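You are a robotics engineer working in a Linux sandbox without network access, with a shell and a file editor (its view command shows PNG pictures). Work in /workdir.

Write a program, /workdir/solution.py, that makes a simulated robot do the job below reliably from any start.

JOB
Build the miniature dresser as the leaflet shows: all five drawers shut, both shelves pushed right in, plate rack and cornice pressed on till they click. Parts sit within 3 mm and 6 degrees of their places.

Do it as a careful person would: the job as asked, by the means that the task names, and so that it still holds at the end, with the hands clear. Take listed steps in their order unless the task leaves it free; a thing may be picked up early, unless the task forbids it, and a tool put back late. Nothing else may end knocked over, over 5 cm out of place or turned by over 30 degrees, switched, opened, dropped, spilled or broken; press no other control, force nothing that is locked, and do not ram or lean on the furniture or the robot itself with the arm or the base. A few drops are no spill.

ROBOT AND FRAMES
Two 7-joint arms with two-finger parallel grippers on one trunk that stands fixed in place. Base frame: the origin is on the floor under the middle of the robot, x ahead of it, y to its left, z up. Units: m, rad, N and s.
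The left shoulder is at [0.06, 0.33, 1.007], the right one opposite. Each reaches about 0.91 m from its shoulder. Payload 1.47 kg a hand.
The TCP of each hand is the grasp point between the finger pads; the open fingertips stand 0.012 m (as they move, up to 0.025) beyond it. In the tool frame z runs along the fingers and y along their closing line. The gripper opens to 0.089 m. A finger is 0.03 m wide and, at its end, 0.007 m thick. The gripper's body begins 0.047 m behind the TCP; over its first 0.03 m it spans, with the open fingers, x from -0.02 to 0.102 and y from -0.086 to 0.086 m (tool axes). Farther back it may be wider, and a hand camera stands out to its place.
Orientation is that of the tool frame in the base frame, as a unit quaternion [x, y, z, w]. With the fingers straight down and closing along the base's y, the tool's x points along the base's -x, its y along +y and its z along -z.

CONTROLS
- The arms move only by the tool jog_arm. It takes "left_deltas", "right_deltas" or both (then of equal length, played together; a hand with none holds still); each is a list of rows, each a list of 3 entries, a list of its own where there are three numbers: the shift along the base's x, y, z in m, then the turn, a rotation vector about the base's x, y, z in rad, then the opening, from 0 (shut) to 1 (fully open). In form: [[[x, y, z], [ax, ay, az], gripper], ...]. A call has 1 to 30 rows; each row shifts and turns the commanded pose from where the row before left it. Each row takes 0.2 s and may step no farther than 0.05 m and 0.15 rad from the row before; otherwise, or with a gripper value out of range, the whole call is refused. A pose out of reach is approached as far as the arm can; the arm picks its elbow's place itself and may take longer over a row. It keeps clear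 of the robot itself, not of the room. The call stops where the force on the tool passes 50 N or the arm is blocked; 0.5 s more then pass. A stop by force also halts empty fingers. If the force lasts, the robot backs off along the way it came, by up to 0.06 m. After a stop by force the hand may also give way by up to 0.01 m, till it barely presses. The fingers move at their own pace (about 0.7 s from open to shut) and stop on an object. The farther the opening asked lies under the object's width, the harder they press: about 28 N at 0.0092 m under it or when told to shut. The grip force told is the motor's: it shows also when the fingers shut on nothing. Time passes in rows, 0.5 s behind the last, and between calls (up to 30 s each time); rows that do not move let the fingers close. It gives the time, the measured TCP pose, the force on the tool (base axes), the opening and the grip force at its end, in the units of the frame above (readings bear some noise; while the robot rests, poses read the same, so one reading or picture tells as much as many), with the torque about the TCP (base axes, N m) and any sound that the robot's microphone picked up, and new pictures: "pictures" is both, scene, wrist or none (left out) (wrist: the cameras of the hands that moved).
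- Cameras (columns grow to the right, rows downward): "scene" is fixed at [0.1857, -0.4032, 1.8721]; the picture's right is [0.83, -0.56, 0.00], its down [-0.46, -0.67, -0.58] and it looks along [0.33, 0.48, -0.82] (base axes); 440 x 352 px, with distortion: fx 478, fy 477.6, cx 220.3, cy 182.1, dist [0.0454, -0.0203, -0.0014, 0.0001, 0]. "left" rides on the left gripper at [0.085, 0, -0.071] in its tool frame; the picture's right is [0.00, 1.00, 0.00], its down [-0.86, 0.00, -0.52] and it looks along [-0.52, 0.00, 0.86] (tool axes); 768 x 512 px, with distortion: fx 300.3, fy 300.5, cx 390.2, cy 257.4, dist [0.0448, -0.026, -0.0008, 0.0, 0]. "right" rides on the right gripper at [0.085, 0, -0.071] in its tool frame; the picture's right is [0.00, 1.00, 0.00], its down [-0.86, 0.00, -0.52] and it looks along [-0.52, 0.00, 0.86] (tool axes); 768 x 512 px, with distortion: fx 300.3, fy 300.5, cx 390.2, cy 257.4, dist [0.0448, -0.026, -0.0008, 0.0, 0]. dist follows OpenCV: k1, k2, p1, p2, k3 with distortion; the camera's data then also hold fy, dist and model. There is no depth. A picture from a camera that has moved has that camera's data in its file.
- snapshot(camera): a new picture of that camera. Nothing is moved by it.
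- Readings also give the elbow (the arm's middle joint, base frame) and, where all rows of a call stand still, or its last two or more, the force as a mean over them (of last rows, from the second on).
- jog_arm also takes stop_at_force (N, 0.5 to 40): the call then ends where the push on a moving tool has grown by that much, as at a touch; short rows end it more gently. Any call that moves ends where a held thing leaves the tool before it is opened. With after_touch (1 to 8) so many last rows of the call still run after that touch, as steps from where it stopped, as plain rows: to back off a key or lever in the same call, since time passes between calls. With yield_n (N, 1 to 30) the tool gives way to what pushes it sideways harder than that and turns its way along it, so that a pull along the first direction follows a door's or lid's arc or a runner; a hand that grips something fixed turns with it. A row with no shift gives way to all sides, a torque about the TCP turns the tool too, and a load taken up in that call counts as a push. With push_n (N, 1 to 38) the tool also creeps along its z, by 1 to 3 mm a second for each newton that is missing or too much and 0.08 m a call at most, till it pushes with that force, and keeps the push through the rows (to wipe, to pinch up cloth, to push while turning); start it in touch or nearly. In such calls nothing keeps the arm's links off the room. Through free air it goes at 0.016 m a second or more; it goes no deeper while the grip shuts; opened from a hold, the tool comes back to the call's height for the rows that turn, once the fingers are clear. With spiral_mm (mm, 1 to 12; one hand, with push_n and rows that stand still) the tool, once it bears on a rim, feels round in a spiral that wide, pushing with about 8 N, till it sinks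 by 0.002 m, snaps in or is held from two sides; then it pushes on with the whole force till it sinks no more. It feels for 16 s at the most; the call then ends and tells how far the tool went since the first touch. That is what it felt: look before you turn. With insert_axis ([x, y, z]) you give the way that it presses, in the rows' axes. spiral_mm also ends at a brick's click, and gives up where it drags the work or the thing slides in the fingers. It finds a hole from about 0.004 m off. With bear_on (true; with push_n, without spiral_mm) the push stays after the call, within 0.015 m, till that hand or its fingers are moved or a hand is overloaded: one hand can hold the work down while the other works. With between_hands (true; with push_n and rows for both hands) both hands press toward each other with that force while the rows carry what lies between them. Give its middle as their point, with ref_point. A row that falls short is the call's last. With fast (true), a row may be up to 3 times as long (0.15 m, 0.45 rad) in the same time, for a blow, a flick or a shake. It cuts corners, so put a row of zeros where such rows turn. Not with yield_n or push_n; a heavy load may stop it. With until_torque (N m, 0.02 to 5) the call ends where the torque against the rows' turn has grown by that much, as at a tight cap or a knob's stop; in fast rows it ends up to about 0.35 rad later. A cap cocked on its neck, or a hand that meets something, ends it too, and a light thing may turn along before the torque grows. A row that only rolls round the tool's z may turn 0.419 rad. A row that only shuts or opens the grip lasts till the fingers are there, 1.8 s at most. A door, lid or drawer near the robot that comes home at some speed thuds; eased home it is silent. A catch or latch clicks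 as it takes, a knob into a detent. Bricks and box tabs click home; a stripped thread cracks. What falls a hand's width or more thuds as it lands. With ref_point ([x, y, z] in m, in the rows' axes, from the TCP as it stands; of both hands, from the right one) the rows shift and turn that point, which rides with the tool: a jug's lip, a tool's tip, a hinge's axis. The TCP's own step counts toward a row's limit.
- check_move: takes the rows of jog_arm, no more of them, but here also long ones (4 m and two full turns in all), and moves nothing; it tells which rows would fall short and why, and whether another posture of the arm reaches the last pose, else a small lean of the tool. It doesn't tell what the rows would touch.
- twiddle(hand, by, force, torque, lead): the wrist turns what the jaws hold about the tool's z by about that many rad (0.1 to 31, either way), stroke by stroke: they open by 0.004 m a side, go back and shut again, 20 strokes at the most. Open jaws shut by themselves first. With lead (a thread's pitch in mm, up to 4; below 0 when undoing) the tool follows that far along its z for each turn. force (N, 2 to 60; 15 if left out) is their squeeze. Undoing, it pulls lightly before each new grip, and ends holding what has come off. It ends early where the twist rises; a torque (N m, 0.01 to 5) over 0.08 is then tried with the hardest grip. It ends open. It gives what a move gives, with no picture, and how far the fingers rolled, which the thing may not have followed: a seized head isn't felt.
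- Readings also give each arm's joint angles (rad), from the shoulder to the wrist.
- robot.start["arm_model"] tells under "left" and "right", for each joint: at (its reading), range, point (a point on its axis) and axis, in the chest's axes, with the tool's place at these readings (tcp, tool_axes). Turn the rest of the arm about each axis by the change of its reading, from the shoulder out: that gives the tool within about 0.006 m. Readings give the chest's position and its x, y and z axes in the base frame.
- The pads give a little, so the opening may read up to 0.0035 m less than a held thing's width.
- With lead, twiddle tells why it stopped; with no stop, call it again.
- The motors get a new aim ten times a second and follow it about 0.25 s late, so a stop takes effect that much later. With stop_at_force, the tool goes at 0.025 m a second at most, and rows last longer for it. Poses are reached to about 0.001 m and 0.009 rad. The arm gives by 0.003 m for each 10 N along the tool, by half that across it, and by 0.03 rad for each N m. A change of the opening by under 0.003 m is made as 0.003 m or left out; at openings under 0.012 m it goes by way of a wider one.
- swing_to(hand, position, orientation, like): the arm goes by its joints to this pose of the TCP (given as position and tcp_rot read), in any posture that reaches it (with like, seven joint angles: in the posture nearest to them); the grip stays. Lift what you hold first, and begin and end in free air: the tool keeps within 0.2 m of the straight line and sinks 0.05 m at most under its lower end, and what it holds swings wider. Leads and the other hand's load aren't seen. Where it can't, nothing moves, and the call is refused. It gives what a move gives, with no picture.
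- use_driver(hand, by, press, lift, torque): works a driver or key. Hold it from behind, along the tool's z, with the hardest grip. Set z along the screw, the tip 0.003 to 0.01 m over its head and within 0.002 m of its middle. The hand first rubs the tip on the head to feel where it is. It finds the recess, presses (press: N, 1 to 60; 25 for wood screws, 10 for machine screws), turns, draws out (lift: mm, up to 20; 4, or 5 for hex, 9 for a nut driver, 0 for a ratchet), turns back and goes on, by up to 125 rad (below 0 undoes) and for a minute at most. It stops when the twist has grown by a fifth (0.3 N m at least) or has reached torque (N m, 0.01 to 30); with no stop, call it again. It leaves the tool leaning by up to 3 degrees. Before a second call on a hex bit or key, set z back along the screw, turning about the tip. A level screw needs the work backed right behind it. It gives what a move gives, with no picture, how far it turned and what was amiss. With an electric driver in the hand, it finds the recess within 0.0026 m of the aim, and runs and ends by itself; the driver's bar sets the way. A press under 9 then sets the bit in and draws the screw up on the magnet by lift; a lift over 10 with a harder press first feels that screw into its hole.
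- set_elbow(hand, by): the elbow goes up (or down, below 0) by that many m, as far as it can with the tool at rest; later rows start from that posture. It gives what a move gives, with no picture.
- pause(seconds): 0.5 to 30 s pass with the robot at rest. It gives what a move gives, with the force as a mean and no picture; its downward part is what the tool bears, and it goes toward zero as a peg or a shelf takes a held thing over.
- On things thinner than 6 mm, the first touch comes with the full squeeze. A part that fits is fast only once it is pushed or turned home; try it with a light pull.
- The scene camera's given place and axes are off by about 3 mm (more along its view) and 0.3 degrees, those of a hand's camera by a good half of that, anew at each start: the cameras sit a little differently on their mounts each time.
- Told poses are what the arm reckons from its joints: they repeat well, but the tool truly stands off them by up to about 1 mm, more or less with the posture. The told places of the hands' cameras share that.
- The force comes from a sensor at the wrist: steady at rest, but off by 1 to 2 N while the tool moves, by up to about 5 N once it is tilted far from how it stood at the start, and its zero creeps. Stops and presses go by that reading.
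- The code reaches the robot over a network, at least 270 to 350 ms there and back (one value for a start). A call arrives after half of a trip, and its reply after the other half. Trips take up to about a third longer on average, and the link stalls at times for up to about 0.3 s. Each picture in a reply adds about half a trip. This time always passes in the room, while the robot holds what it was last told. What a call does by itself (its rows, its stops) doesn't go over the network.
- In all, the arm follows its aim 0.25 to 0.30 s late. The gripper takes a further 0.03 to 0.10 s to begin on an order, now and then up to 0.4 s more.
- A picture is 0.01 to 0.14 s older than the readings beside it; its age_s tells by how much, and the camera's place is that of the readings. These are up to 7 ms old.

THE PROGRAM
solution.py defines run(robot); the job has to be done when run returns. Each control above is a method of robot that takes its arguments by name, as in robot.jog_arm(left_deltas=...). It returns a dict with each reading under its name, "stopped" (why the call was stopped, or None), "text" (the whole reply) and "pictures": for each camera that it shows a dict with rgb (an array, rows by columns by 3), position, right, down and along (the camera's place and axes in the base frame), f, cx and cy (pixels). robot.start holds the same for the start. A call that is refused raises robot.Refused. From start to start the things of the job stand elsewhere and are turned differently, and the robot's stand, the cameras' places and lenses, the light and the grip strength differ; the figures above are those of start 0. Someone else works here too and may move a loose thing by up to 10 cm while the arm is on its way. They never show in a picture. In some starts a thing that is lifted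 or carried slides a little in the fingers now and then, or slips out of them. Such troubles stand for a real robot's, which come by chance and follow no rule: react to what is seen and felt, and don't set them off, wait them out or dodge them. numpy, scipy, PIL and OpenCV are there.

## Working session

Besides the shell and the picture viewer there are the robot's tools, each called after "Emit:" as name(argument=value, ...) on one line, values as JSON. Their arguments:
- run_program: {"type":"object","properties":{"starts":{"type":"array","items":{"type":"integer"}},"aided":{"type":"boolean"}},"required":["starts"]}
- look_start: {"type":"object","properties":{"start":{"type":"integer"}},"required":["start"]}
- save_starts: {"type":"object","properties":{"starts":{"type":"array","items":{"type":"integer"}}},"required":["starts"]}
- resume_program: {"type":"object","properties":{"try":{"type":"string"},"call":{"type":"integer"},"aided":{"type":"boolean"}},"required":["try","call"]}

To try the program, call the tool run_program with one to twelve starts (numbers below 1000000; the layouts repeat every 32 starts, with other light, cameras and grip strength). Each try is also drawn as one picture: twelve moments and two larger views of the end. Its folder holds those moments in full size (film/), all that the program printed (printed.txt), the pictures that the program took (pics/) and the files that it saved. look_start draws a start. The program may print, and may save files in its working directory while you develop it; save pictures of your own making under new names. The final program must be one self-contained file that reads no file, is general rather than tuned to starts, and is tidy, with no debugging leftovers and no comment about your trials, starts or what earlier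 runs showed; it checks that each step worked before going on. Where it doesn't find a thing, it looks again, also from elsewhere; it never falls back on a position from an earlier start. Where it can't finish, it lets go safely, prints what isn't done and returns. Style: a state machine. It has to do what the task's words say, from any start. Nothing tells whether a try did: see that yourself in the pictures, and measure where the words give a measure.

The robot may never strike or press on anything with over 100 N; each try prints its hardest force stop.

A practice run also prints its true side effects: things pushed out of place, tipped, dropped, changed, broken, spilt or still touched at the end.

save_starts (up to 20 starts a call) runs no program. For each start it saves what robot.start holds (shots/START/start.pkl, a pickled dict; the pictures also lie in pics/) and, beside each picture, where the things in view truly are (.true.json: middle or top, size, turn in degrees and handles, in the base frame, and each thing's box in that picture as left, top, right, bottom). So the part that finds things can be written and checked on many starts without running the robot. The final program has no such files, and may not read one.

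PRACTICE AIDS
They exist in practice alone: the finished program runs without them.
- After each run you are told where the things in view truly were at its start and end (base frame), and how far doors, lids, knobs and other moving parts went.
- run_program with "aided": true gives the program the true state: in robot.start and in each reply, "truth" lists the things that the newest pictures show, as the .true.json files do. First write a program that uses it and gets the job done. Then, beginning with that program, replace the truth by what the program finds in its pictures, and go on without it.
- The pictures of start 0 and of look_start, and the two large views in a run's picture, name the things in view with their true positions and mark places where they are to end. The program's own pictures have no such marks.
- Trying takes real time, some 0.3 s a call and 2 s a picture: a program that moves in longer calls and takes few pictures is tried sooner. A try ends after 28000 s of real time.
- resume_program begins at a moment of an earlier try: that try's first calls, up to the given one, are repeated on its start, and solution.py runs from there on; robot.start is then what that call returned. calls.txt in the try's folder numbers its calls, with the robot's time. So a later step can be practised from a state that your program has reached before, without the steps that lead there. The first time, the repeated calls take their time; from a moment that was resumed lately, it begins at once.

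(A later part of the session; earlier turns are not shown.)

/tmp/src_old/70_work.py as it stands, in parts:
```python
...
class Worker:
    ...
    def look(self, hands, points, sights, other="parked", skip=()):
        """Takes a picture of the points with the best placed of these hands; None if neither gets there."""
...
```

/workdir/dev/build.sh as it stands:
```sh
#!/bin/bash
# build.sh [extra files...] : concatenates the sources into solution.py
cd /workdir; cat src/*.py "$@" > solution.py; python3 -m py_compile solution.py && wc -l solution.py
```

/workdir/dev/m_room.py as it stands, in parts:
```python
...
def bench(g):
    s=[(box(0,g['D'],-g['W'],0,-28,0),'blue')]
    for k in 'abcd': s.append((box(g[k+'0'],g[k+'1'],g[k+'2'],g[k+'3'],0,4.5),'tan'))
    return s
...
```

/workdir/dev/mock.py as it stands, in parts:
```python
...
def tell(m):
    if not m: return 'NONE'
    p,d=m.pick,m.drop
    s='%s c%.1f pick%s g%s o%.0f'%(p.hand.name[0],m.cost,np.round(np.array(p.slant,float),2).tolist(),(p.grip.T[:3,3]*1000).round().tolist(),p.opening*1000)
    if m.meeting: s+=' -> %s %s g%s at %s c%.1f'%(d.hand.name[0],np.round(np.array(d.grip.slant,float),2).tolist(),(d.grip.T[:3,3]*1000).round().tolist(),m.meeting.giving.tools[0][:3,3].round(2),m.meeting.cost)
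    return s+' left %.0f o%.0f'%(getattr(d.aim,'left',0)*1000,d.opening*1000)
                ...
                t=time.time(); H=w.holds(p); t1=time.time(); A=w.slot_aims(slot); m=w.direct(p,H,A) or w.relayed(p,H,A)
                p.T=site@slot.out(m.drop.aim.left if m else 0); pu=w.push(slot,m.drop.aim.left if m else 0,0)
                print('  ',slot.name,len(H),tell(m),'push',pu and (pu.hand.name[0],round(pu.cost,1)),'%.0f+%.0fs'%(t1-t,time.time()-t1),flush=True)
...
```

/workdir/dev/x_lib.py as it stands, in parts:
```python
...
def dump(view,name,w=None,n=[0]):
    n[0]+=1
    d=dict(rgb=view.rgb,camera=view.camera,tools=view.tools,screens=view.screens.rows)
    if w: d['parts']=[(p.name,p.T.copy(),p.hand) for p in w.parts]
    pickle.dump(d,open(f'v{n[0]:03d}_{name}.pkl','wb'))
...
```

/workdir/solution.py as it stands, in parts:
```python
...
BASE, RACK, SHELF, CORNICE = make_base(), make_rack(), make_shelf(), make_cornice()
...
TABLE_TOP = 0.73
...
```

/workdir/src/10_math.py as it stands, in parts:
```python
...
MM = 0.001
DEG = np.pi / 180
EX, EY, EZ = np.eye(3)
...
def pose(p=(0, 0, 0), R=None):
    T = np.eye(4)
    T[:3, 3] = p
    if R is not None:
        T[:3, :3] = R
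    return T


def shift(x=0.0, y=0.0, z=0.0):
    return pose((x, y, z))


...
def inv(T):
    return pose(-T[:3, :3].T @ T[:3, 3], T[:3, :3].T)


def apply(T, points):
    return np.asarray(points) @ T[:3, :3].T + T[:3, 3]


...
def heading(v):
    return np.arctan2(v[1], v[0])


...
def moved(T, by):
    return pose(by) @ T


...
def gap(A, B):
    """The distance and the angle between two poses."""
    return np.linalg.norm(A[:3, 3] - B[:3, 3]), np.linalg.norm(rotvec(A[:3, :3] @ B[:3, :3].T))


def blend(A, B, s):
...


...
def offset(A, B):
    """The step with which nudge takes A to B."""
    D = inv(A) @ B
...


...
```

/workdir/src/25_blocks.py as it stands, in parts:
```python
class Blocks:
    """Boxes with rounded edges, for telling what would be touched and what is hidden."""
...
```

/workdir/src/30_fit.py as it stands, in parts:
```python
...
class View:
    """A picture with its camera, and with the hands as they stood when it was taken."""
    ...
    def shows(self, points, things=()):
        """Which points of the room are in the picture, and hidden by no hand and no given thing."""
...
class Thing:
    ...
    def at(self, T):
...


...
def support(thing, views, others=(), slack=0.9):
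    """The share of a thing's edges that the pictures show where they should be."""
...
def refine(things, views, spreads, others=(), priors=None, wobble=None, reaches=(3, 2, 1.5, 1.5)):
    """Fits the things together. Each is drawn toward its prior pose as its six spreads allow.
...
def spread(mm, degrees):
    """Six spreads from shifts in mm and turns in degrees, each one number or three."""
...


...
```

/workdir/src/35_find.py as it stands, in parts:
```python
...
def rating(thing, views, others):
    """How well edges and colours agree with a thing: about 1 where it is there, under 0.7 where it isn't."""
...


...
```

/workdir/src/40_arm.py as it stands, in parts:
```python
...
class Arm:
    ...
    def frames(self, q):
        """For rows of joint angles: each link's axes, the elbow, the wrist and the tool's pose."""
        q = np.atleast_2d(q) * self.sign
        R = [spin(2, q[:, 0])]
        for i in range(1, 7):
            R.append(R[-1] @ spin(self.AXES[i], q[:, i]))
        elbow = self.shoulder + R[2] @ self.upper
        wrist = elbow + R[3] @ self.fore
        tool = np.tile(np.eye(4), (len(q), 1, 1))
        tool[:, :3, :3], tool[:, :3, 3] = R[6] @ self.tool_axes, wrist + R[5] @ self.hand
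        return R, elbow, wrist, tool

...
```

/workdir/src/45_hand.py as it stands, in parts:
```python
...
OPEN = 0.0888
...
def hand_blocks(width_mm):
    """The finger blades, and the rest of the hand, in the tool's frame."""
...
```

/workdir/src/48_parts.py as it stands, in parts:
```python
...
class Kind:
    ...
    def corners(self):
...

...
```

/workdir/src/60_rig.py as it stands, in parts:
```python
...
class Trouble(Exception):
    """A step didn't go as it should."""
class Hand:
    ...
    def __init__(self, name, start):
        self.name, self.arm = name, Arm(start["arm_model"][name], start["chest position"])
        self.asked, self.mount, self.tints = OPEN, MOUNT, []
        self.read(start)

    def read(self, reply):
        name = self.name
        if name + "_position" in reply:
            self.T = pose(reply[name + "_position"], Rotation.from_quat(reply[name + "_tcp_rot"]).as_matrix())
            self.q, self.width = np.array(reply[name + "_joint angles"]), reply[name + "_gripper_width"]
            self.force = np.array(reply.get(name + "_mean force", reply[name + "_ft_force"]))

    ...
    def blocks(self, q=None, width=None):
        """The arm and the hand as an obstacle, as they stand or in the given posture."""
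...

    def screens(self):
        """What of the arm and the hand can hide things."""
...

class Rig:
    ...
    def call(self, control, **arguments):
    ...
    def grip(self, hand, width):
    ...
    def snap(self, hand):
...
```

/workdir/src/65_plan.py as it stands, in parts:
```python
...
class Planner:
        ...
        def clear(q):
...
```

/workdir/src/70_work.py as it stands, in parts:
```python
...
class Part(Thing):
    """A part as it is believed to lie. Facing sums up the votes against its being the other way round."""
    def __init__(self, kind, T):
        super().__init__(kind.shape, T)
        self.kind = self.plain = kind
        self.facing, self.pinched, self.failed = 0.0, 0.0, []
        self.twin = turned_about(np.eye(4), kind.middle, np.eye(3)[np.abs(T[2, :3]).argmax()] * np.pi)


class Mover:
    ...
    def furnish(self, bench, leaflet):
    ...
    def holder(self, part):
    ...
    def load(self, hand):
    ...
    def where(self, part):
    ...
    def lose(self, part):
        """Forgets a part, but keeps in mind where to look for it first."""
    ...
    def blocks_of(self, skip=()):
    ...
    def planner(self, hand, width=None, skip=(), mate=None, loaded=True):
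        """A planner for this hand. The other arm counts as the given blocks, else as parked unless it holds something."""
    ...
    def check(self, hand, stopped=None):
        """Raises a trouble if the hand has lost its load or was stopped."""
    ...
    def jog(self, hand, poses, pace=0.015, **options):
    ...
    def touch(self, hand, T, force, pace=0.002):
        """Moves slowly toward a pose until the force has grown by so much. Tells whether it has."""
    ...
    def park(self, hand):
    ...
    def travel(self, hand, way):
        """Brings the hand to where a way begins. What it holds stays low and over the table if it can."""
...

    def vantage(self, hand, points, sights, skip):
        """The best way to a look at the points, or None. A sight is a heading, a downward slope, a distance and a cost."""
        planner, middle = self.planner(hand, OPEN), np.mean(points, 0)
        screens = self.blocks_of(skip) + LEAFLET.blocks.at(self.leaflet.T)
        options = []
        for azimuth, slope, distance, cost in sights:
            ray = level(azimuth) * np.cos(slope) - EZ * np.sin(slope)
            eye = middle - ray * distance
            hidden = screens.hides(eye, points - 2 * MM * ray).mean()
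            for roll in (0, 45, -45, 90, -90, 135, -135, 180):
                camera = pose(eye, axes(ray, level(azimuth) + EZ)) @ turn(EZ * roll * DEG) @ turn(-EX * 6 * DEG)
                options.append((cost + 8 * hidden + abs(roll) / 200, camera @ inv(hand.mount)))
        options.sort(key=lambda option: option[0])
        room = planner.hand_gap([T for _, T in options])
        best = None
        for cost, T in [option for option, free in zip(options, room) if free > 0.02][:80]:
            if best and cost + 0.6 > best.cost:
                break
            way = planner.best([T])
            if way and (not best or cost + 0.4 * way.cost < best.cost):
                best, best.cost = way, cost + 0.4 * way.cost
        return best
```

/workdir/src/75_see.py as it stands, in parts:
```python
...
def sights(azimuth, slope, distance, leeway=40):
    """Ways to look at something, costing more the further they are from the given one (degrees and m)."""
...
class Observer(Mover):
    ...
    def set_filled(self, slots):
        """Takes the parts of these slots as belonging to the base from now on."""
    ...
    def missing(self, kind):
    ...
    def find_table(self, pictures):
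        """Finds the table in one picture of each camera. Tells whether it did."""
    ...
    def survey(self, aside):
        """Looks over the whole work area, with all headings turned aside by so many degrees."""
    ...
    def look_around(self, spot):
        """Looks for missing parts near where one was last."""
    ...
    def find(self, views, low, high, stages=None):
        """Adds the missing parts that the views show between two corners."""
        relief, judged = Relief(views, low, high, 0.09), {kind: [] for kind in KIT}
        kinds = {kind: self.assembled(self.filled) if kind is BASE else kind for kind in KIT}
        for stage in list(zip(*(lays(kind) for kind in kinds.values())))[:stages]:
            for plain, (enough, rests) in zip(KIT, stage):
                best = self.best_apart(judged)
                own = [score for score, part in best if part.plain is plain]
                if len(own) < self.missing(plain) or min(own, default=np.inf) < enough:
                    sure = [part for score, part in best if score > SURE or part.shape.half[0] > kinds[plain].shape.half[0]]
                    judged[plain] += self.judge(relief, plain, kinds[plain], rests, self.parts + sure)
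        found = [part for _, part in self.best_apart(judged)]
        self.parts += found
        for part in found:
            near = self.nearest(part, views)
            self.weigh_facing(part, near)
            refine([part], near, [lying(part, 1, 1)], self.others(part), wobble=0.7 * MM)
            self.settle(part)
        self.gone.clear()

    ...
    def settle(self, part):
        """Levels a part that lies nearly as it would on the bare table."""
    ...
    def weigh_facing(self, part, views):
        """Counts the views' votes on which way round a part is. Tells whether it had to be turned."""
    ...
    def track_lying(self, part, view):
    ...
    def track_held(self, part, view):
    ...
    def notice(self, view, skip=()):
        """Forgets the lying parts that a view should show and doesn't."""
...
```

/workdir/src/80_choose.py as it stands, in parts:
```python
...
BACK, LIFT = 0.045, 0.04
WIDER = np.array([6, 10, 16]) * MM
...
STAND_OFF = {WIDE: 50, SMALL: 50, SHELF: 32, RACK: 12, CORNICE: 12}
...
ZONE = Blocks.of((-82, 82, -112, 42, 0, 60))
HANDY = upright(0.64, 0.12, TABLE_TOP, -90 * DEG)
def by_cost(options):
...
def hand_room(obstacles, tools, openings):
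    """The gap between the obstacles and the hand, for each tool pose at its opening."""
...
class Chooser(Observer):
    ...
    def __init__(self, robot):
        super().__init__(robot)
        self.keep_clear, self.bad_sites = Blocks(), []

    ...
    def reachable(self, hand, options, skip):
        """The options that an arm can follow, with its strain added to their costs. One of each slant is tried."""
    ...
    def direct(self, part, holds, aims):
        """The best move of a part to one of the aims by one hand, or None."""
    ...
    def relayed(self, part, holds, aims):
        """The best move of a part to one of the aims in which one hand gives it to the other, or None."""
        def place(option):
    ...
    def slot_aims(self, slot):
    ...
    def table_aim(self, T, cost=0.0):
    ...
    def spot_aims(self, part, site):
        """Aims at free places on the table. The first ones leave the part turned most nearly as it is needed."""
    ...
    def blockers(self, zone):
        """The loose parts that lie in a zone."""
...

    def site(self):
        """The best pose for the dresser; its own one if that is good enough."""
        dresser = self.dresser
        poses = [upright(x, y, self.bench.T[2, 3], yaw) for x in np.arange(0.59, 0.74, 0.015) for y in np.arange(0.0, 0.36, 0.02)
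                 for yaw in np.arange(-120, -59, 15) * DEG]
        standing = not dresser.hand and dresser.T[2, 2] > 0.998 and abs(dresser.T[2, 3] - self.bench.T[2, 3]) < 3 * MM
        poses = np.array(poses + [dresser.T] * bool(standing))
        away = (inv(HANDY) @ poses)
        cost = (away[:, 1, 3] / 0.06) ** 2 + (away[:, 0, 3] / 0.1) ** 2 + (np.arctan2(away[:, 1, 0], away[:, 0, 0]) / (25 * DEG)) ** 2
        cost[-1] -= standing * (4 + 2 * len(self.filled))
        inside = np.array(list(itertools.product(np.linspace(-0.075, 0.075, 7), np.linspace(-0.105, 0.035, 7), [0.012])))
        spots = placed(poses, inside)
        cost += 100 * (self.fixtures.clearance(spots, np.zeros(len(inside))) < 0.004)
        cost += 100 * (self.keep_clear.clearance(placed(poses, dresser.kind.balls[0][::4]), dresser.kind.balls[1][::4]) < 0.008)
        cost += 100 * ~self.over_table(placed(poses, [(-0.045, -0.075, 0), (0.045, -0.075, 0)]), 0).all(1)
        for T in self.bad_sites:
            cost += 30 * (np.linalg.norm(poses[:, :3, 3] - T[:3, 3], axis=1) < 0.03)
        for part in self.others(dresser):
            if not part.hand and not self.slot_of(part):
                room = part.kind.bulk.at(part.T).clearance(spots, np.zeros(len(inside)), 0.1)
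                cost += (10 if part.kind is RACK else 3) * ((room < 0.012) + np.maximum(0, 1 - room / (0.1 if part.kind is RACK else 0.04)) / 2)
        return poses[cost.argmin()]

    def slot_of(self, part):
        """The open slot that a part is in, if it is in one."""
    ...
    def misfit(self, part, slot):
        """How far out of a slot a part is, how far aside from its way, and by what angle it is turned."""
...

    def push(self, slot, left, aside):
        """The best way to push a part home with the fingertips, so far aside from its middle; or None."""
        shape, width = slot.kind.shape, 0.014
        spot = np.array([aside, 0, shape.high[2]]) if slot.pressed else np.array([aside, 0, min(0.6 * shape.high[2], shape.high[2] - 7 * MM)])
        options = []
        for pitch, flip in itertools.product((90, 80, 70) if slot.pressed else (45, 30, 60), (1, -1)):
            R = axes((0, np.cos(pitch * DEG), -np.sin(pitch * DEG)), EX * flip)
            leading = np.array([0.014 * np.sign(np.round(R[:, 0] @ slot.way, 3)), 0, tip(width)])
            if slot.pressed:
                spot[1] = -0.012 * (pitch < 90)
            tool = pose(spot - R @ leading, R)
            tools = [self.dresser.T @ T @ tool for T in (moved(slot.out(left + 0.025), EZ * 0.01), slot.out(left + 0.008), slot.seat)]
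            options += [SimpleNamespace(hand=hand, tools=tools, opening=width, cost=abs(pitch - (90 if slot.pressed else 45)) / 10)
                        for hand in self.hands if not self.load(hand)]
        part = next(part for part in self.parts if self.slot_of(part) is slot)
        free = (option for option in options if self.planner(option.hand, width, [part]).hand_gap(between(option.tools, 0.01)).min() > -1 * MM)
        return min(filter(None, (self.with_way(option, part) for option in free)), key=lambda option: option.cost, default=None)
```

```bash
cd /workdir; cat > src/85_handle.py <<'E'


# ---------------------------------------------------------------- handling parts

GUARD = 14
PRESS = 30
HOME = 1.3 * MM


class Handler(Chooser):
    """Carries out the chosen moves, and checks each by sight and by feel.

    A step that finds things lying otherwise than believed does nothing more and returns False, to be chosen anew.
    """

    def __init__(self, robot):
        super().__init__(robot)
        self.ways_out, self.clicked = {}, set()

    def begin(self, hand, way, opening=None):
        """Brings a hand to where a way begins, opened so far if it is empty."""
        if opening is not None and abs(hand.asked - opening) > 0.5 * MM:
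            self.rig.grip(hand, opening)
        self.travel(hand, way)

    def enter(self, hand, T, way_out):
        """Moves gently into a tight place, and notes the way out of it."""
        self.ways_out[hand] = way_out
        self.jog(hand, [T], 0.005, stop_at_force=GUARD)

    def leave(self, hand):
        if hand in self.ways_out:
            self.jog(hand, self.ways_out.pop(hand), 0.008)

    def close(self, hand, least, most, name):
        """Closes the fingers, which must then hold something of such a width."""
        opening = hand.asked
        self.rig.grip(hand, 0)
        if not max(least - 3 * MM, least / 2) < hand.width < most + 3 * MM:
            self.rig.grip(hand, opening)
            raise Trouble(f"the {hand.name} hand didn't get hold of the {name}")

    def let_go(self, hand, part, opening):
        part.T, part.hand = self.where(part), None
        self.rig.grip(hand, opening)
        self.ways_out[hand] = [hand.T @ shift(z=-BACK)]
        self.leave(hand)

    def refresh(self, part, view):
        """Fits a lying part and its neighbours to a view. Tells whether the part is nearly as it was believed."""
        believed = part.T
        self.notice(view, [part])
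        if not self.track_lying(part, view):
            self.ghosts.append((part.plain, part.T))
            self.lose(part)
            raise Trouble(f"the {part.kind.name} isn't where it was")
        self.weigh_facing(part, [view])
        self.settle(part)
        for other in self.others(part):
            near = not other.hand and other.kind.bulk.at(other.T).distance(apply(part.T, part.shape.corners())).min() < 0.05
            if near and view.shows(apply(other.T, other.shape.corners())).mean() > 0.6 and self.track_lying(other, view):
                self.settle(other)
        return np.less(gap(believed, part.T), (6 * MM, 6 * DEG)).all()

    def inspect(self, part, view):
        """Fits a held part to a view. Tells whether it is nearly as it was believed."""
        believed = part.T
        self.notice(view)
        if not self.track_held(part, view):
            raise Trouble(f"the {part.kind.name} doesn't show in the {part.hand} hand")
        self.weigh_facing(part, [view])
        return np.less(gap(believed, part.T), (4 * MM, 5 * DEG)).all()

    def study(self, part):
        """Takes a close look at a lying part, each time from another side."""
        side = heading(part.T[:, 0] if part.kind is not RACK else part.T[:, 1] + part.T[:, 2]) / DEG + 25 + 130 * part.looks
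        part.looks += 1
        distance = 0.15 + part.shape.half.max()
        view = self.look(apply(part.T, part.shape.corners()), sights(side, 40, distance) + sights(side + 180, 40, distance), [part])
        if view:
            self.refresh(part, view)

    def take(self, part, pick):
        """Grips a lying part and lifts it."""
        hand, believed = pick.hand, part.T
        self.begin(hand, pick.way, pick.opening)
        if not self.refresh(part, self.snap(hand)):
            return False
        if part.facing < DECIDED and part.looks < 2:
            self.study(part)
            return False
        approach, tool, *carried = (part.T @ inv(believed) @ T for T in pick.tools)
        others = self.room + self.blocks_of([part])
        if hand_room(others, np.array([tool, tool, blend(approach, tool, 0.5)]), np.array([pick.width, pick.opening, pick.opening])).min() < 0.3 * MM:
            return False
        part.failed.append(pick.slant)
        self.jog(hand, [approach, blend(approach, tool, 0.4)], 0.01)
        self.enter(hand, tool, [approach])
        self.close(hand, pick.grip.width, pick.width, part.kind.name)
        part.T, part.hand, part.pinched = inv(pick.grip.T), hand.name, pick.grip.width
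        self.ways_out[hand] = carried[-1:]
        self.jog(hand, carried, 0.006)
        del self.ways_out[hand]
        self.rig.grip(hand, 0)
        self.inspect(part, self.snap(hand))
        part.failed.pop()
        return True

    def hand_over(self, part, move):
        giver, taker, meeting = move.pick.hand, move.drop.hand, move.meeting
        self.travel(giver, meeting.giving)
        believed = part.T
        if not self.inspect(part, self.snap(giver)):
            return False
        self.begin(taker, meeting.taking, move.opening)
        self.check(giver)
        self.inspect(part, self.snap(taker))
        if not np.less(gap(believed, part.T), (7 * MM, 7 * DEG)).all():
            return False
        tool = self.where(part) @ move.drop.grip.T
        self.jog(taker, [tool @ shift(z=-BACK), tool @ shift(z=-0.6 * BACK)], 0.01)
        self.enter(taker, tool, [tool @ shift(z=-BACK)])
        self.close(taker, move.width, move.width, part.kind.name)
        del self.ways_out[taker]
        opening = part.pinched + WIDER[1]
        part.T, part.hand, part.pinched = inv(move.drop.grip.T), taker.name, move.width
        self.rig.grip(giver, opening)
        self.ways_out[giver] = [giver.T @ shift(z=-BACK)]
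        self.leave(giver)
        self.check(taker)
        self.inspect(part, self.snap(taker))
        return True

    def set_down(self, part, drop):
        hand, (hover, T) = drop.hand, drop.aim.poses
        self.travel(hand, drop.way)
        if not self.inspect(part, self.snap(hand)) or self.gone:
            return False
        self.jog(hand, [hover @ inv(part.T)])
        self.enter(hand, moved(T, EZ * 4 * MM) @ inv(part.T), [hover @ inv(part.T)])
        self.touch(hand, moved(T, -EZ * 2 * MM) @ inv(part.T), 3)
        self.let_go(hand, part, drop.opening)
        self.refresh(part, self.snap(hand))
        return True

    def slot_sights(self, slot):
        ahead = heading(self.dresser.T[:, 1]) / DEG
        return [sight for side in (-45, 45) for sight in sights(ahead + side, 25, 0.16 + slot.kind.shape.half[0], 20)]

    def watch(self, part, drop):
        """Brings the other hand to where it sees a part go into its slot. Gives the hands that look on."""
        hand, slot = drop.hand, drop.aim.slot
        watcher, shapes = self.rig.other(hand), sum(hand_blocks(round(drop.opening / MM)), Blocks())
        mate = sum((shapes.at(T) for T in drop.tools), hand.blocks() + hand.blocks(drop.way.last))
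        points = np.vstack([apply(self.dresser.T @ slot.out(out), slot.nose) for out in (STAND_OFF[slot.kind] * MM, slot.free + 2 * MM)])
        way = self.vantage(watcher, points, self.slot_sights(slot), [part], mate, shapes.at(drop.tools[1]))
        if not way:
            return [hand]
        self.begin(watcher, way, OPEN)
        return [hand, watcher]

    def measure(self, part, hands):
        """Fits a held part and the dresser together in new pictures. The first camera that shows the dresser places it."""
        dresser, views = self.dresser, []
        for hand in hands:
            view, believed = self.snap(hand), dresser.T
            self.check(hands[0])
            if hand is hands[0]:
                self.inspect(part, view)
            if dresser in self.parts and self.track_lying(dresser, view):
                if views:
                    view.camera, dresser.T = believed @ inv(dresser.T) @ view.camera, believed
                views.append(view)
        if not views:
            if dresser in self.parts:
                self.lose(dresser)
            raise Trouble("the dresser isn't where it was")
        refine([part, dresser], views, [spread(1.5, 1.5), spread(0.7, (0.3, 0.3, 1))], self.parts, wobble=0.6 * MM)

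    def mount(self, part, drop):
        """Lines a held part up with its slot, leads it in and lets it go."""
        hand, slot = drop.hand, drop.aim.slot

        def tool(out):
            return self.dresser.T @ slot.out(out) @ inv(part.T)

        self.travel(hand, drop.way)
        self.measure(part, [hand])
        start = STAND_OFF[slot.kind] * MM
        if self.gone or not np.less(gap(tool(start), drop.tools[1]), (8 * MM, 5 * DEG)).all():
            return False
        hands = self.watch(part, drop)
        for _ in range(4):
            self.jog(hand, [tool(start)], 0.006)
            self.measure(part, hands)
            left, aside, angle = self.misfit(part, slot)
            if aside < 0.9 * MM and angle < 1.2 * DEG:
                break
        else:
            raise Trouble(f"the {slot.name} can't be lined up")
        self.jog(hand, [tool(start)], 0.003)
        self.ways_out[hand] = [tool(start)]
        self.touch(hand, tool(slot.free - 5 * MM), 6 if slot.pressed else GUARD)
        self.measure(part, hands)
        if self.slot_of(part) is not slot:
            raise Trouble(f"the {slot.name} has missed its place")
        if slot.pressed:
            self.press(hand, slot, moved(hand.T, -EZ * 0.012), PRESS / 2)
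        else:
            self.enter(hand, tool(drop.aim.left), [tool(start)])
        self.let_go(hand, part, drop.opening)
        return True

    def press(self, hand, slot, T, force):
        clicks = self.rig.clicks
        self.touch(hand, T, force)
        if self.rig.clicks > clicks:
            self.clicked.add(slot)

    def seat(self, slot, push, force):
        """Pushes a part home with the fingertips."""
        hand, (_, start, end) = push.hand, push.tools
        self.begin(hand, push.way, push.opening)
        believed = self.dresser.T
        if not self.track_lying(self.dresser, self.snap(hand)) or not np.less(gap(believed, self.dresser.T), (5 * MM, 4 * DEG)).all():
            raise Trouble("the dresser has moved")
        start, end = (self.dresser.T @ inv(believed) @ T for T in (start, end))
        way = self.dresser.T[:3, :3] @ slot.way
        self.enter(hand, start, [start, push.tools[0]])
        if slot.pressed:
            self.press(hand, slot, moved(end, way * 0.018), force)
        else:
            self.touch(hand, moved(end, way * 2 * MM), GUARD)
        self.leave(hand)

    def gauge(self, part, slot, view):
        """Finds in a view how far out of its slot a part is. Tells whether it shows there."""
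        dresser, others = self.dresser, self.others(part)
        left, found = self.misfit(part, slot)[0], []
        for out in np.arange(-1 * MM, slot.free, 1.5 * MM):
            trial = part.at(dresser.T @ slot.out(out))
            found.append((support(trial, [view], others, 1.5) - abs(out - left), trial.T))
        part.T = max(found, key=lambda item: item[0])[1]
        loose = np.where(slot.way != 0, 2, 0.3)
        refine([part, dresser], [view], [spread(loose, (0.5, 1, 0.3) if slot.pressed else (0.5, 0.3, 1)), spread(1, (0.3, 0.3, 1))], self.parts)
        return rating(part, [view], others) > SEEN

    def check_slot(self, part, slot):
        """Looks at a part in its slot, and gives how far out it is."""
        points = apply(self.dresser.T @ slot.seat, slot.kind.shape.corners())
        view = self.look(points, self.slot_sights(slot), [part, self.dresser])
        if not view:
            raise Trouble(f"the {slot.name} can't be looked at")
        believed = self.dresser.T
        self.notice(view, [part, self.dresser])
        if not self.track_lying(self.dresser, view):
            self.lose(part)
            self.lose(self.dresser)
            raise Trouble("the dresser isn't where it was")
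        part.T = self.dresser.T @ inv(believed) @ part.T
        if not self.gauge(part, slot, view):
            self.lose(part)
            raise Trouble(f"the {slot.name} isn't in its place")
        return self.misfit(part, slot)[0]
E
cat > src/90_run.py <<'E'


# ---------------------------------------------------------------- the state machine

State = enum.Enum("State", "ORIENT SURVEY PLAN FETCH DELIVER SEAT CHECK REVIEW RECOVER GIVE_UP DONE")


class Builder(Handler):
    """Each state is a method that does one step and gives the next state. Any trouble leads to RECOVER."""

    def __init__(self, robot):
        super().__init__(robot)
        self.part = self.slot = None
        self.searches = self.reviews = 0
        self.steps, self.pushes = collections.Counter(), collections.Counter()

    def run(self):
        state = State.ORIENT
        while state is not State.DONE:
            self.steps[self.slot] += 1
            if self.steps[self.slot] > 90:
                state = State.GIVE_UP
            try:
                state = getattr(self, "on_" + state.name.lower())()
            except Trouble as trouble:
                print(f"{state.name}: {trouble}")
                state = State.DONE if state is State.GIVE_UP else State.RECOVER

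    def on_orient(self):
        """Finds the table; if the first pictures don't show it, from a little aside."""
        if self.find_table(self.rig.robot.start["pictures"]):
            return State.SURVEY
        for step in (0.04, -0.08, 0.04):
            for hand in self.hands:
                self.jog(hand, [moved(hand.T, (0.02, step, 0))])
            pictures = {}
            for camera in ("scene", "left", "right"):
                self.rig.call("snapshot", camera=camera)
                pictures.update(self.rig.reply["pictures"])
            if self.find_table(pictures):
                return State.SURVEY
        return State.GIVE_UP

    def on_survey(self):
        """Looks for the missing parts: first where they were last, then all over the table."""
        if self.gone:
            self.look_around(self.gone.pop())
        else:
            self.searches += 1
            self.survey((0, 35, -35)[self.searches % 3 - 1 if self.searches > 1 else 0])
        return State.PLAN

    def on_plan(self):
        """Picks the part to move next: what is held, what is in the way, the dresser, or the leaflet's next part."""
        self.slot = slot = next((slot for slot in SLOTS if slot not in self.filled), None)
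        if not any(self.missing(kind) for kind in KIT):
            self.searches, self.gone = 0, []
        elif self.searches < 3:
            return State.SURVEY
        if self.dresser and slot is None:
            return State.REVIEW
        parts = [part for part in self.parts if slot and part.kind is slot.kind]
        if not self.dresser or not parts:
            return State.GIVE_UP
        self.part = next((part for part in self.parts if part.hand), None)
        if self.part:
            return State.DELIVER
        self.part = next((part for part in self.parts if self.slot_of(part)), None)
        if self.part:
            self.slot = self.slot_of(self.part)
            return State.CHECK
        return State.FETCH

    def aims_for(self, part, site):
        """The aims that would finish with a part for now, or none if it only has to be put aside."""
        if part is self.dresser:
            return [] if self.blockers(ZONE.at(site)) else [self.table_aim(site)]
        ready = np.array_equal(site, self.dresser.T) and not set(self.blockers(ZONE.at(site))) - {part}
        return self.slot_aims(self.slot) if ready and part.kind is self.slot.kind else []

    def move_for(self, part, site):
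        """The best move of a part: to its aim, if need be by way of the other hand, else to a free place."""
        holds, aims = self.holds(part), self.aims_for(part, site)
        if not holds:
            return None
        move = aims and (self.direct(part, holds, aims) or self.relayed(part, holds, aims))
        if move:
            return move
        if aims and part is not self.dresser and not self.reachable_slot(part, aims):
            self.bad_sites.append(self.dresser.T)
        spots = self.spot_aims(part, site)
        moves = itertools.chain((self.direct(part, holds, [aim]) for aim in spots[:40]), (self.relayed(part, holds, [aim]) for aim in spots[:6]))
        return next(filter(None, moves), None)

    def reachable_slot(self, part, aims):
        drops = self.drops(part, aims, part.kind.grips)
        return any(self.reachable(hand, drops, [part]) for hand in self.hands)

    def on_fetch(self):
        site = self.site()
        wanted = [part for part in self.parts if part.kind is self.slot.kind]
        wanted.sort(key=lambda part: gap(part.T, site)[0] + 0.1 * len(part.failed) - part.T[2, 2])
        crowd = [part for part in self.blockers(self.keep_clear) if part is not self.crowded]
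        parts = crowd or self.blockers(ZONE.at(site)) or (wanted if np.array_equal(site, self.dresser.T) else [self.dresser])
        for self.part in parts:
            move = self.move_for(self.part, site)
            if move:
                if not self.take(self.part, move.pick):
                    return State.PLAN
                if self.part is self.crowded:
                    self.keep_clear, self.crowded = Blocks(), None
                return State.DELIVER
        self.clear_way_to(parts[0])
        return State.PLAN

    def on_deliver(self):
        """Takes the held part one step on: to the other hand, onto the table or into its slot."""
        part = self.part
        self.check(self.holder(part))
        move = self.move_for(part, self.site())
        if not move:
            raise Trouble(f"there is no way on with the {part.kind.name}")
        if move.meeting:
            self.hand_over(part, move)
        elif not move.drop.aim.slot:
            self.set_down(part, move.drop)
        elif self.mount(part, move.drop):
            return State.CHECK if self.slot.kind is SHELF else State.SEAT
        return State.PLAN

    def on_seat(self):
        slot = self.slot
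        tries = self.pushes[slot]
        self.pushes[slot] += 1
        aside = (0, -0.04, 0.04)[tries % 3] if slot.kind.shape.half[0] > 0.05 else 0
        push = self.push(self.part, slot, aside)
        if not push:
            raise Trouble(f"the {slot.name} can't be reached for a push")
        self.seat(slot, push, min(38, PRESS + 3 * tries))
        self.part.T = self.dresser.T @ slot.seat
        return State.CHECK

    def on_check(self):
        """A part counts as in place when it shows right home and, if it is to click, has been pressed until it did."""
        slot = self.slot
        home = self.check_slot(self.part, slot) < HOME
        if not home or (slot.pressed and slot not in self.clicked and self.pushes[slot] < 3):
            return State.SEAT
        self.parts.remove(self.part)
        self.set_filled(self.filled + [slot])
        self.ghosts.clear()
        return State.PLAN

    def on_review(self):
        """Looks at every part once more, and clears the hands."""
        self.reviews += 1
        if self.reviews < 4:
            for slot in SLOTS:
                self.set_filled([other for other in self.filled if other is not slot])
                part = Part(slot.kind, self.dresser.T @ slot.seat)
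                self.parts.append(part)
                if self.check_slot(part, slot) > 1.5 * HOME:
                    return State.PLAN
                self.parts.remove(part)
                self.set_filled(self.filled + [slot])
        for hand in self.hands:
            self.park(hand)
        print("The dresser is built.")
        return State.DONE

    def on_recover(self):
        """Backs the hands out of tight places."""
        for hand in self.hands:
            if not self.load(hand) and hand.asked == 0:
                self.rig.grip(hand, hand.width + WIDER[1])
            self.leave(hand)
        return State.PLAN if self.bench else State.GIVE_UP

    def on_give_up(self):
        print("Not done:", ", ".join(slot.name for slot in SLOTS if slot not in self.filled) or "the last check")
        for part in [part for part in self.parts if part.hand]:
            hand = self.holder(part)
            holds = self.holds(part)
            move = next(filter(None, (self.direct(part, holds, [aim]) for aim in self.spot_aims(part, HANDY))), None)
            if move:
                self.travel(hand, move.drop.way)
            self.touch(hand, moved(hand.T, EZ * (TABLE_TOP - 2 * MM - apply(self.where(part), part.kind.corners)[:, 2].min())), 4, 0.005)
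            self.let_go(hand, part, part.pinched + WIDER[1])
        for hand in self.parking:
            self.park(hand)
        return State.DONE


def run(robot):
    Builder(robot).run()
E
python3 - <<'E'
def sub(f,a,b):
    s=open(f).read(); assert a in s,(f,a); open(f,'w').write(s.replace(a,b,1))
sub('src/70_work.py','self.facing, self.pinched, self.failed = 0.0, 0.0, []','self.facing, self.looks, self.pinched, self.failed = 0.0, 0, 0.0, []')
sub('src/70_work.py','def vantage(self, hand, points, sights, skip):','def vantage(self, hand, points, sights, skip, mate=None, screens=Blocks()):')
sub('src/70_work.py','self.planner(hand, OPEN), np.mean(points, 0)','self.planner(hand, OPEN, mate=mate), np.mean(points, 0)')
sub('src/70_work.py','screens = self.blocks_of(skip) +','screens = screens + self.blocks_of(skip) +')
sub('src/80_choose.py','self.keep_clear, self.bad_sites = Blocks(), []','self.keep_clear, self.crowded, self.bad_sites = Blocks(), None, []')
sub('src/80_choose.py','def push(self, slot, left, aside):','def push(self, part, slot, aside):')
sub('src/80_choose.py','shape, width = slot.kind.shape, 0.014','shape, width, left = slot.kind.shape, 0.014, max(0, self.misfit(part, slot)[0])')
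sub('src/80_choose.py','        part = next(part for part in self.parts if self.slot_of(part) is slot)\n','')
sub('src/80_choose.py','''    def site(self):''','''    def clear_way_to(self, part):
        """Marks the room that a hand needs to take a part, so that its neighbours get moved out of it."""
        holds = by_cost(self.holds(part, self.others(part)))[:300]
        if not holds:
            self.lose(part)
            raise Trouble(f"no hand can take the {part.kind.name}")
        crowding = hand_room(self.blocks_of([part]), np.array([pick.tool for pick in holds]), np.array([pick.opening for pick in holds]))
        pick = holds[np.argmin([pick.cost for pick in holds] - 100 * crowding)]
        shapes = sum(hand_blocks(round(pick.opening / MM)), Blocks())
        self.keep_clear, self.crowded = sum((shapes.at(T, 0.008) for T in pick.tools), Blocks()), part

    def site(self):''')
sub('dev/mock.py',"pu=w.push(slot,m.drop.aim.left if m else 0,0)","pu=w.push(p,slot,0)")
E
cat > dev/trace.py <<'E'


import pickle,time,traceback,base64,os
np.set_printoptions(precision=2,suppress=True,linewidth=200)
_T0=time.process_time(); _N=[0]; _W=[None]; _log=open('log.txt','w')
def log(*a): print(*a,file=_log,flush=True)
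def _p(T): return '(%.3f %.3f %.3f y%.0f t%.0f)'%(*T[:3,3],heading(T[:,0])/DEG,np.arccos(np.clip(T[2,2],-1,1))/DEG)
def _d(A,B): o=offset(A,B); return '[%.1f %.1f %.1f|%.1f %.1f %.1f]'%(*(o[:3]/MM),*(o[3:]/DEG))
def _wrap(cls,name,after=None,before=None):
    f=getattr(cls,name)
    def g(self,*a,**k):
        b=before(self,*a,**k) if before else None
        r=f(self,*a,**k)
        if after: after(self,r,b,*a,**k)
        return r
    setattr(cls,name,g)
_calls=[0]
def _call(self,r,b,control,**k):
    _calls[0]+=1; t=self.reply['text']
    extra={x:v for x,v in self.reply.items() if 'sound' in x or 'hear' in x}
    snd=[l for l in t.split('\n') if any(w in l for w in('click','thud','sound','hear','crack'))]
    if r or snd or extra: log('    call',_calls[0],control,'STOP' if r else '',(r or '')[:150],snd,extra,[(h.force.round(1).tolist(),round(h.width/MM,1)) for h in self.hands])
_wrap(Rig,'call',_call)
_init=View.__init__
def _i(self,picture,*a,**k): _init(self,picture,*a,**k); self.picture=picture
View.__init__=_i
_last=[None]
def _flush():
    if _last[0]:
        n,v=_last[0]; w=_W[0]
        pic={k:x for k,x in v.picture.items() if k!='rgb'}; pic['jpg']=cv2.imencode('.png',np.asarray(v.picture['rgb']))[1]
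        pickle.dump(dict(pic=pic,camera=v.camera,tools=v.tools,screens=v.screens.rows,table=v.table,state=_state(w)),open(f'v{n:03d}.pkl','wb')); _last[0]=None
def _state(w): return dict(parts=[(p.plain.name,p.T,p.hand,p.pinched,p.facing,p.twin) for p in w.parts],filled=[SLOTS.index(s) for s in w.filled],bench=w.bench.T,leaflet=w.leaflet.T,
    mounts=[h.mount for h in w.hands],tints=[h.tints for h in w.hands],asked=[h.asked for h in w.hands],q=[h.q for h in w.hands],T=[h.T for h in w.hands],width=[h.width for h in w.hands],
    parking=[w.parking[h] for h in w.hands],clicked=[SLOTS.index(s) for s in w.clicked],gone=w.gone,model=_W[1],calls=_calls[0])
def _snap(self,r,b,hand): _N[0]+=1; _last[0]=(_N[0],r); r.n=_N[0]
_wrap(Observer,'snap',_snap,lambda s,h:_flush())
_wrap(Observer,'track',lambda s,r,b,part,view,re:log('    track v%d'%view.n,part.kind.name,part.hand or '',r,_d(b,part.T),'r%.2f'%rating(part,[view],s.others(part))),lambda s,part,*a:part.T)
_wrap(Observer,'weigh_facing',lambda s,r,b,part,views:(b<3*DECIDED) and log('    facing',part.kind.name,round(b),'->',round(part.facing),'TURNED' if r else ''),lambda s,part,*a:part.facing)
_wrap(Observer,'find',lambda s,r,b,*a:log('    found',[(p.kind.name,_p(p.T@pose(p.shape.centre)),round(p.facing)) for p in s.parts if p not in b]),lambda s,*a:list(s.parts))
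_wrap(Mover,'lose',None,lambda s,p:log('    LOSE',p.kind.name,_p(s.where(p)),'v',_N[0]))
def _mis(s,part,slot): return _d(s.dresser.T@slot.seat,s.where(part))+' left %.1f aside %.1f ang %.1f'%tuple(np.array(s.misfit(part,slot))/(MM,MM,DEG))
_wrap(Handler,'measure',lambda s,r,b,part,hands:log('    measure v%d'%_N[0],len(hands),_mis(s,part,s.slot),'dresser',_d(b,s.dresser.T)),lambda s,*a:s.dresser.T)
_wrap(Handler,'gauge',lambda s,r,b,part,slot,view:log('    gauge v%d'%view.n,slot.name,r,_mis(s,part,slot),'r%.2f'%rating(part,[view],s.others(part))))
def _tell(m):
    if not m: return 'NONE'
    p,d=m.pick,m.drop; f=lambda s:'-' if s is None else ','.join('%g'%round(x,2) for x in s)
    s='%s c%.1f pick %s g%s o%.0f'%(p.hand.name[0],m.cost,f(p.slant),(p.grip.T[:3,3]*1000).round(),p.opening*1000)
    if m.meeting: s+=' -> %s %s g%s at %s'%(d.hand.name[0],f(d.grip.slant),(d.grip.T[:3,3]*1000).round(),m.meeting.giving.tools[0][:3,3])
    return s+(' slot left %.0f'%(d.aim.left*1000) if d.aim.slot else ' table '+_p(d.aim.poses[-1]))+' o%.0f'%(d.opening*1000)
_wrap(Builder,'move_for',lambda s,r,b,part,site:log('    move',part.kind.name,_tell(r)))
_wrap(Chooser,'push',lambda s,r,b,*a:log('    push',r and (r.hand.name,round(float(r.cost),1),r.tools[-1][:3,2])))
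_wrap(Handler,'close',lambda s,r,b,hand,lo,hi,name:log('    closed %.1f (%.1f..%.1f)'%(hand.width/MM,lo/MM,hi/MM),hand.force))
_wrap(Mover,'touch',lambda s,r,b,hand,T,force,*a:log('    touch',force,r,'moved %.1f short %.1f'%(gap(b,hand.T)[0]/MM,gap(T,hand.T)[0]/MM),hand.force),lambda s,hand,*a:hand.T)
_count=collections.Counter()
for _s in State:
    def _b(s,name=_s.name):
        _count[name]+=1
        log('%s %s call %d t=%s cpu %.0f'%(name,s.slot and s.slot.name,_calls[0],s.rig.reply.get('time'),time.process_time()-_T0))
        if s.bench and name in('PLAN','DELIVER','SEAT','CHECK'): pickle.dump(_state(s),open('s%04d.pkl'%_calls[0],'wb'))
        if len(s.filled)>=STOP_AT or sum(_count.values())>MAX_STEPS: raise SystemExit
    if _s is not State.DONE: _wrap(Builder,'on_'+_s.name.lower(),None,_b)
_tinit=Trouble.__init__
def _ti(self,m): _tinit(self,m); log('  TROUBLE',m,'call',_calls[0],'v',_N[0])
Trouble.__init__=_ti
KINDS={k.name:k for k in KIT}
def restore(w,d):
    w.parking=dict(zip(w.hands,d['parking'])); w.furnish(d['bench'],d['leaflet'])
    for h,m,t,a in zip(w.hands,d['mounts'],d['tints'],d['asked']): h.mount,h.tints,h.asked=m,t,a
    for n,T,hand,pi,fa,tw in d['parts']:
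        p=Part(KINDS[n],T); p.hand,p.pinched,p.facing,p.twin=hand,pi,fa,tw; w.parts.append(p)
    w.filled=[SLOTS[i] for i in d['filled']]; w.clicked={SLOTS[i] for i in d['clicked']}; w.gone=d['gone']; _calls[0]=d['calls']
    if w.dresser: w.set_filled(w.filled)
STOP_AT,MAX_STEPS,RESUME,SKIP=99,250,None,0
def run(robot):
    d=RESUME and pickle.loads(base64.b64decode(RESUME))
    if d:
        st=dict(robot.start); st.update(d['model'])
        for n,T,q,wd in zip(('left','right'),d['T'],d['q'],d['width']):
            for k,v in (('position',T[:3,3]),('tcp_rot',Rotation.from_matrix(T[:3,:3]).as_quat()),('joint angles',q),('gripper_width',wd),('ft_force',np.zeros(3))): st.setdefault(n+'_'+k,v)
        robot.start.update(st)
    w=Builder(robot); _W[:]=[w,{k:robot.start[k] for k in('arm_model','chest position')}]
    if d:
        restore(w,d); w.on_orient=lambda:State.PLAN
    try: w.run()
    except SystemExit: pass
    except Exception: traceback.print_exc(file=_log); print(traceback.format_exc()[-700:])
    _flush(); print('filled',len(w.filled),'cpu %.0f'%(time.process_time()-_T0),'calls',_calls[0],'views',_N[0])
E
cat > dev/go.sh <<'E'
#!/bin/bash
# go.sh [resume pickle or -] [python settings] : builds the traced program
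cd /workdir; : > /tmp/set.py
if [ -n "$1" ] && [ "$1" != - ]; then echo "RESUME='$(base64 -w0 $1)'" >> /tmp/set.py; fi
echo "$2" >> /tmp/set.py
dev/build.sh dev/trace.py /tmp/set.py
E
chmod +x dev/go.sh; dev/go.sh - "MAX_STEPS=30"
```

```text
2480 solution.py
```

Emit:
run_program(starts=[0], aided=true)

```text
start 0: the program ran to its end; ended at 45 s after 17 calls; force stops 0; side effects: none; picture: runs/012_start0/film.png
truly, at the start (base frame, m): dresser base middle [0.668, 0.123, 0.765], turned 61.0 degrees; small dresser drawer middle [0.601, 0.485, 0.738], turned 13.0 degrees; small dresser drawer middle [0.729, 0.359, 0.738], turned 89.0 degrees; small dresser drawer middle [0.709, 0.286, 0.738], turned -167.0 degrees; wide dresser drawer middle [0.605, 0.362, 0.743], turned -33.0 degrees; wide dresser drawer middle [0.586, 0.257, 0.743], turned 56.0 degrees; dresser shelf middle [0.601, -0.065, 0.748], turned -90.0 degrees; dresser shelf middle [0.659, -0.065, 0.748], turned -90.0 degrees; plate rack middle [0.74, -0.065, 0.787], turned -90.0 degrees; dresser cornice middle [0.52, 0.06, 0.739], turned 96.0 degrees; door lever middle [0.339, 0.622, 1.021], turned to -0.0 degrees (shut 0.0, open 40.0); eared end slat middle [0.626, -0.219, 0.744], turned -90.0 degrees
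truly, at the end (base frame, m): dresser base middle [0.668, 0.123, 0.765], turned 61.0 degrees; small dresser drawer middle [0.601, 0.485, 0.738], turned 13.0 degrees; small dresser drawer middle [0.729, 0.359, 0.738], turned 89.0 degrees; small dresser drawer middle [0.709, 0.286, 0.738], turned -167.0 degrees; wide dresser drawer middle [0.605, 0.362, 0.743], turned -33.0 degrees; wide dresser drawer middle [0.586, 0.257, 0.743], turned 56.0 degrees; dresser shelf middle [0.601, -0.065, 0.748], turned -90.0 degrees; dresser shelf middle [0.659, -0.065, 0.748], turned -90.0 degrees; plate rack middle [0.74, -0.065, 0.787], turned -90.0 degrees; dresser cornice middle [0.52, 0.06, 0.739], turned 96.0 degrees; eared end slat middle [0.626, -0.219, 0.744], turned -90.0 degrees; eared end slat middle [0.626, -0.255, 0.744], turned -90.0 degrees; eared end slat middle [0.626, -0.291, 0.744], turned -90.0 degrees; eared end slat middle [0.74, -0.219, 0.744], turned -90.0 degrees; eared end slat middle [0.74, -0.255, 0.744], turned -90.0 degrees; eared end slat middle [0.74, -0.291, 0.744], turned -90.0 degrees
truly, parts that move: door lever turns from 0 (shut) to 40 (open) degrees: -0 at the start, -0 to -0 on the way, -0 at the end
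in g
    r=f(self,*a,**k)
  File "solution.py", line 2299, in on_fetch
    crowd = [part for part in self.blockers(self.keep_clear) if part is not self.crowded]
                              ~~~~~~~~~~~~~^^^^^^^^^^^^^^^^^
  File "solution.py", line 1865, in blockers
    and zone.distance(apply(part.T, part.kind.balls[0])).min() < 4 * MM]
        ~~~~~~~~~~~~~~~~~~~~~~~~~~~~~~~~~~~~~~~~~~~~~~~~~~~~^^
    return umr_minimum(a, axis, None, out, keepdims, initial, where)
ValueError: zero-size array to reduction operation minimum which has no identity

filled 0 cpu 34 calls 17 views 7
```

```bash
cd /workdir; cat runs/012_start0/log.txt | head -20; sed -i 's/and zone.distance(apply(part.T, part.kind.balls\[0\])).min() < 4 \* MM\]/and zone.distance(apply(part.T, part.kind.balls[0])).min(initial=1) < 4 * MM]/' src/80_choose.py; ls runs/012_start0; dev/go.sh runs/012_start0/s0017.pkl "MAX_STEPS=30"; tail -3 runs/012_start0/calls.txt | cut -c1-200
```

```text
ORIENT None call 0 t=0.0 cpu 0
SURVEY None call 0 t=0.0 cpu 1
    facing small drawer 0 -> 20 
    facing shelf 0 -> 2017 
    facing cornice 0 -> 45 
    facing plate rack 0 -> 4637 
    facing small drawer 0 -> 98 
    facing wide drawer 0 -> 6 TURNED
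    facing small drawer 0 -> 35 
    facing base 0 -> 333 
    facing wide drawer 0 -> 66 
    facing shelf 0 -> 2036 
    found [('small drawer', '(0.601 0.484 0.738 y13 t0)', 20), ('shelf', '(0.601 -0.065 0.749 y-90 t1)', 2017), ('cornice', '(0.520 0.060 0.740 y96 t0)', 45), ('plate rack', '(0.741 -0.065 0.788 y-90 t0)', 4637), ('small drawer', '(0.729 0.358 0.738 y89 t0)', 98), ('wide drawer', '(0.609 0.367 0.743 y147 t0)', 6), ('small drawer', '(0.709 0.285 0.738 y-167 t0)', 35), ('base', '(0.668 0.123 0.765 y61 t0)', 333), ('wide drawer', '(0.585 0.257 0.743 y56 t0)', 66), ('shelf', '(0.660 -0.066 0.748 y-90 t0)', 2036)]
PLAN None call 17 t=None cpu 33
FETCH left wide drawer call 17 t=None cpu 33
Traceback (most recent call last):
  File "solution.py", line 2476, in run
    try: w.run()
         ~~~~~^^
  File "solution.py", line 2220, in run
calls.txt
film
film.png
log.txt
pics
printed.txt
s0017.pkl
solution.py
v001.pkl
v002.pkl
v003.pkl
v004.pkl
v005.pkl
v006.pkl
v007.pkl
2481 solution.py
15 42.4 s swing_to
16 43.9 s swing_to
17 44.2 s snapshot
```

Emit:
resume_program(try="runs/012_start0", call=17)

```text
start 0: the program ran to its end; ended at 419 s after 172 calls; force stops 0; side effects: dresser small is still touched; picture: runs/013_start0/film.png
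truly, at the start (base frame, m): dresser base middle [0.668, 0.123, 0.765], turned 61.0 degrees; small dresser drawer middle [0.601, 0.485, 0.738], turned 13.0 degrees; small dresser drawer middle [0.729, 0.359, 0.738], turned 89.0 degrees; small dresser drawer middle [0.709, 0.286, 0.738], turned -167.0 degrees; wide dresser drawer middle [0.605, 0.362, 0.743], turned -33.0 degrees; wide dresser drawer middle [0.586, 0.257, 0.743], turned 56.0 degrees; dresser shelf middle [0.601, -0.065, 0.748], turned -90.0 degrees; dresser shelf middle [0.659, -0.065, 0.748], turned -90.0 degrees; plate rack middle [0.74, -0.065, 0.787], turned -90.0 degrees; dresser cornice middle [0.52, 0.06, 0.739], turned 96.0 degrees; door lever middle [0.339, 0.622, 1.021], turned to -0.0 degrees (shut 0.0, open 40.0); eared end slat middle [0.626, -0.219, 0.744], turned -90.0 degrees
truly, at the end (base frame, m): dresser base middle [0.684, 0.147, 0.765], turned -72.0 degrees; small dresser drawer middle [0.601, 0.485, 0.738], turned 13.0 degrees; small dresser drawer middle [0.729, 0.359, 0.738], turned 89.0 degrees; small dresser drawer middle [0.62, 0.168, 0.781], turned -71.0 degrees; wide dresser drawer middle [0.69, 0.116, 0.757], turned -72.0 degrees; wide dresser drawer middle [0.671, 0.174, 0.757], turned -72.0 degrees; dresser shelf middle [0.601, -0.065, 0.748], turned -90.0 degrees; dresser shelf middle [0.659, -0.065, 0.748], turned -90.0 degrees; plate rack middle [0.74, -0.065, 0.787], turned -90.0 degrees; dresser cornice middle [0.52, 0.06, 0.739], turned 96.0 degrees; dresser leaflet middle [0.88, 0.204, 0.863], turned -89.0 degrees; eared end slat middle [0.74, -0.219, 0.744], turned -90.0 degrees; eared end slat middle [0.74, -0.255, 0.744], turned -90.0 degrees; eared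 end slat middle [0.626, -0.291, 0.744], turned -90.0 degrees; eared end slat middle [0.74, -0.291, 0.744], turned -90.0 degrees
truly, parts that move: door lever turns from 0 (shut) to 40 (open) degrees: -0 at the start, -0 to -0 on the way, -0 at the end
SEAT: the dresser has moved
DELIVER: the left small drawer can't be lined up
filled 2 cpu 86 calls 189 views 49
```

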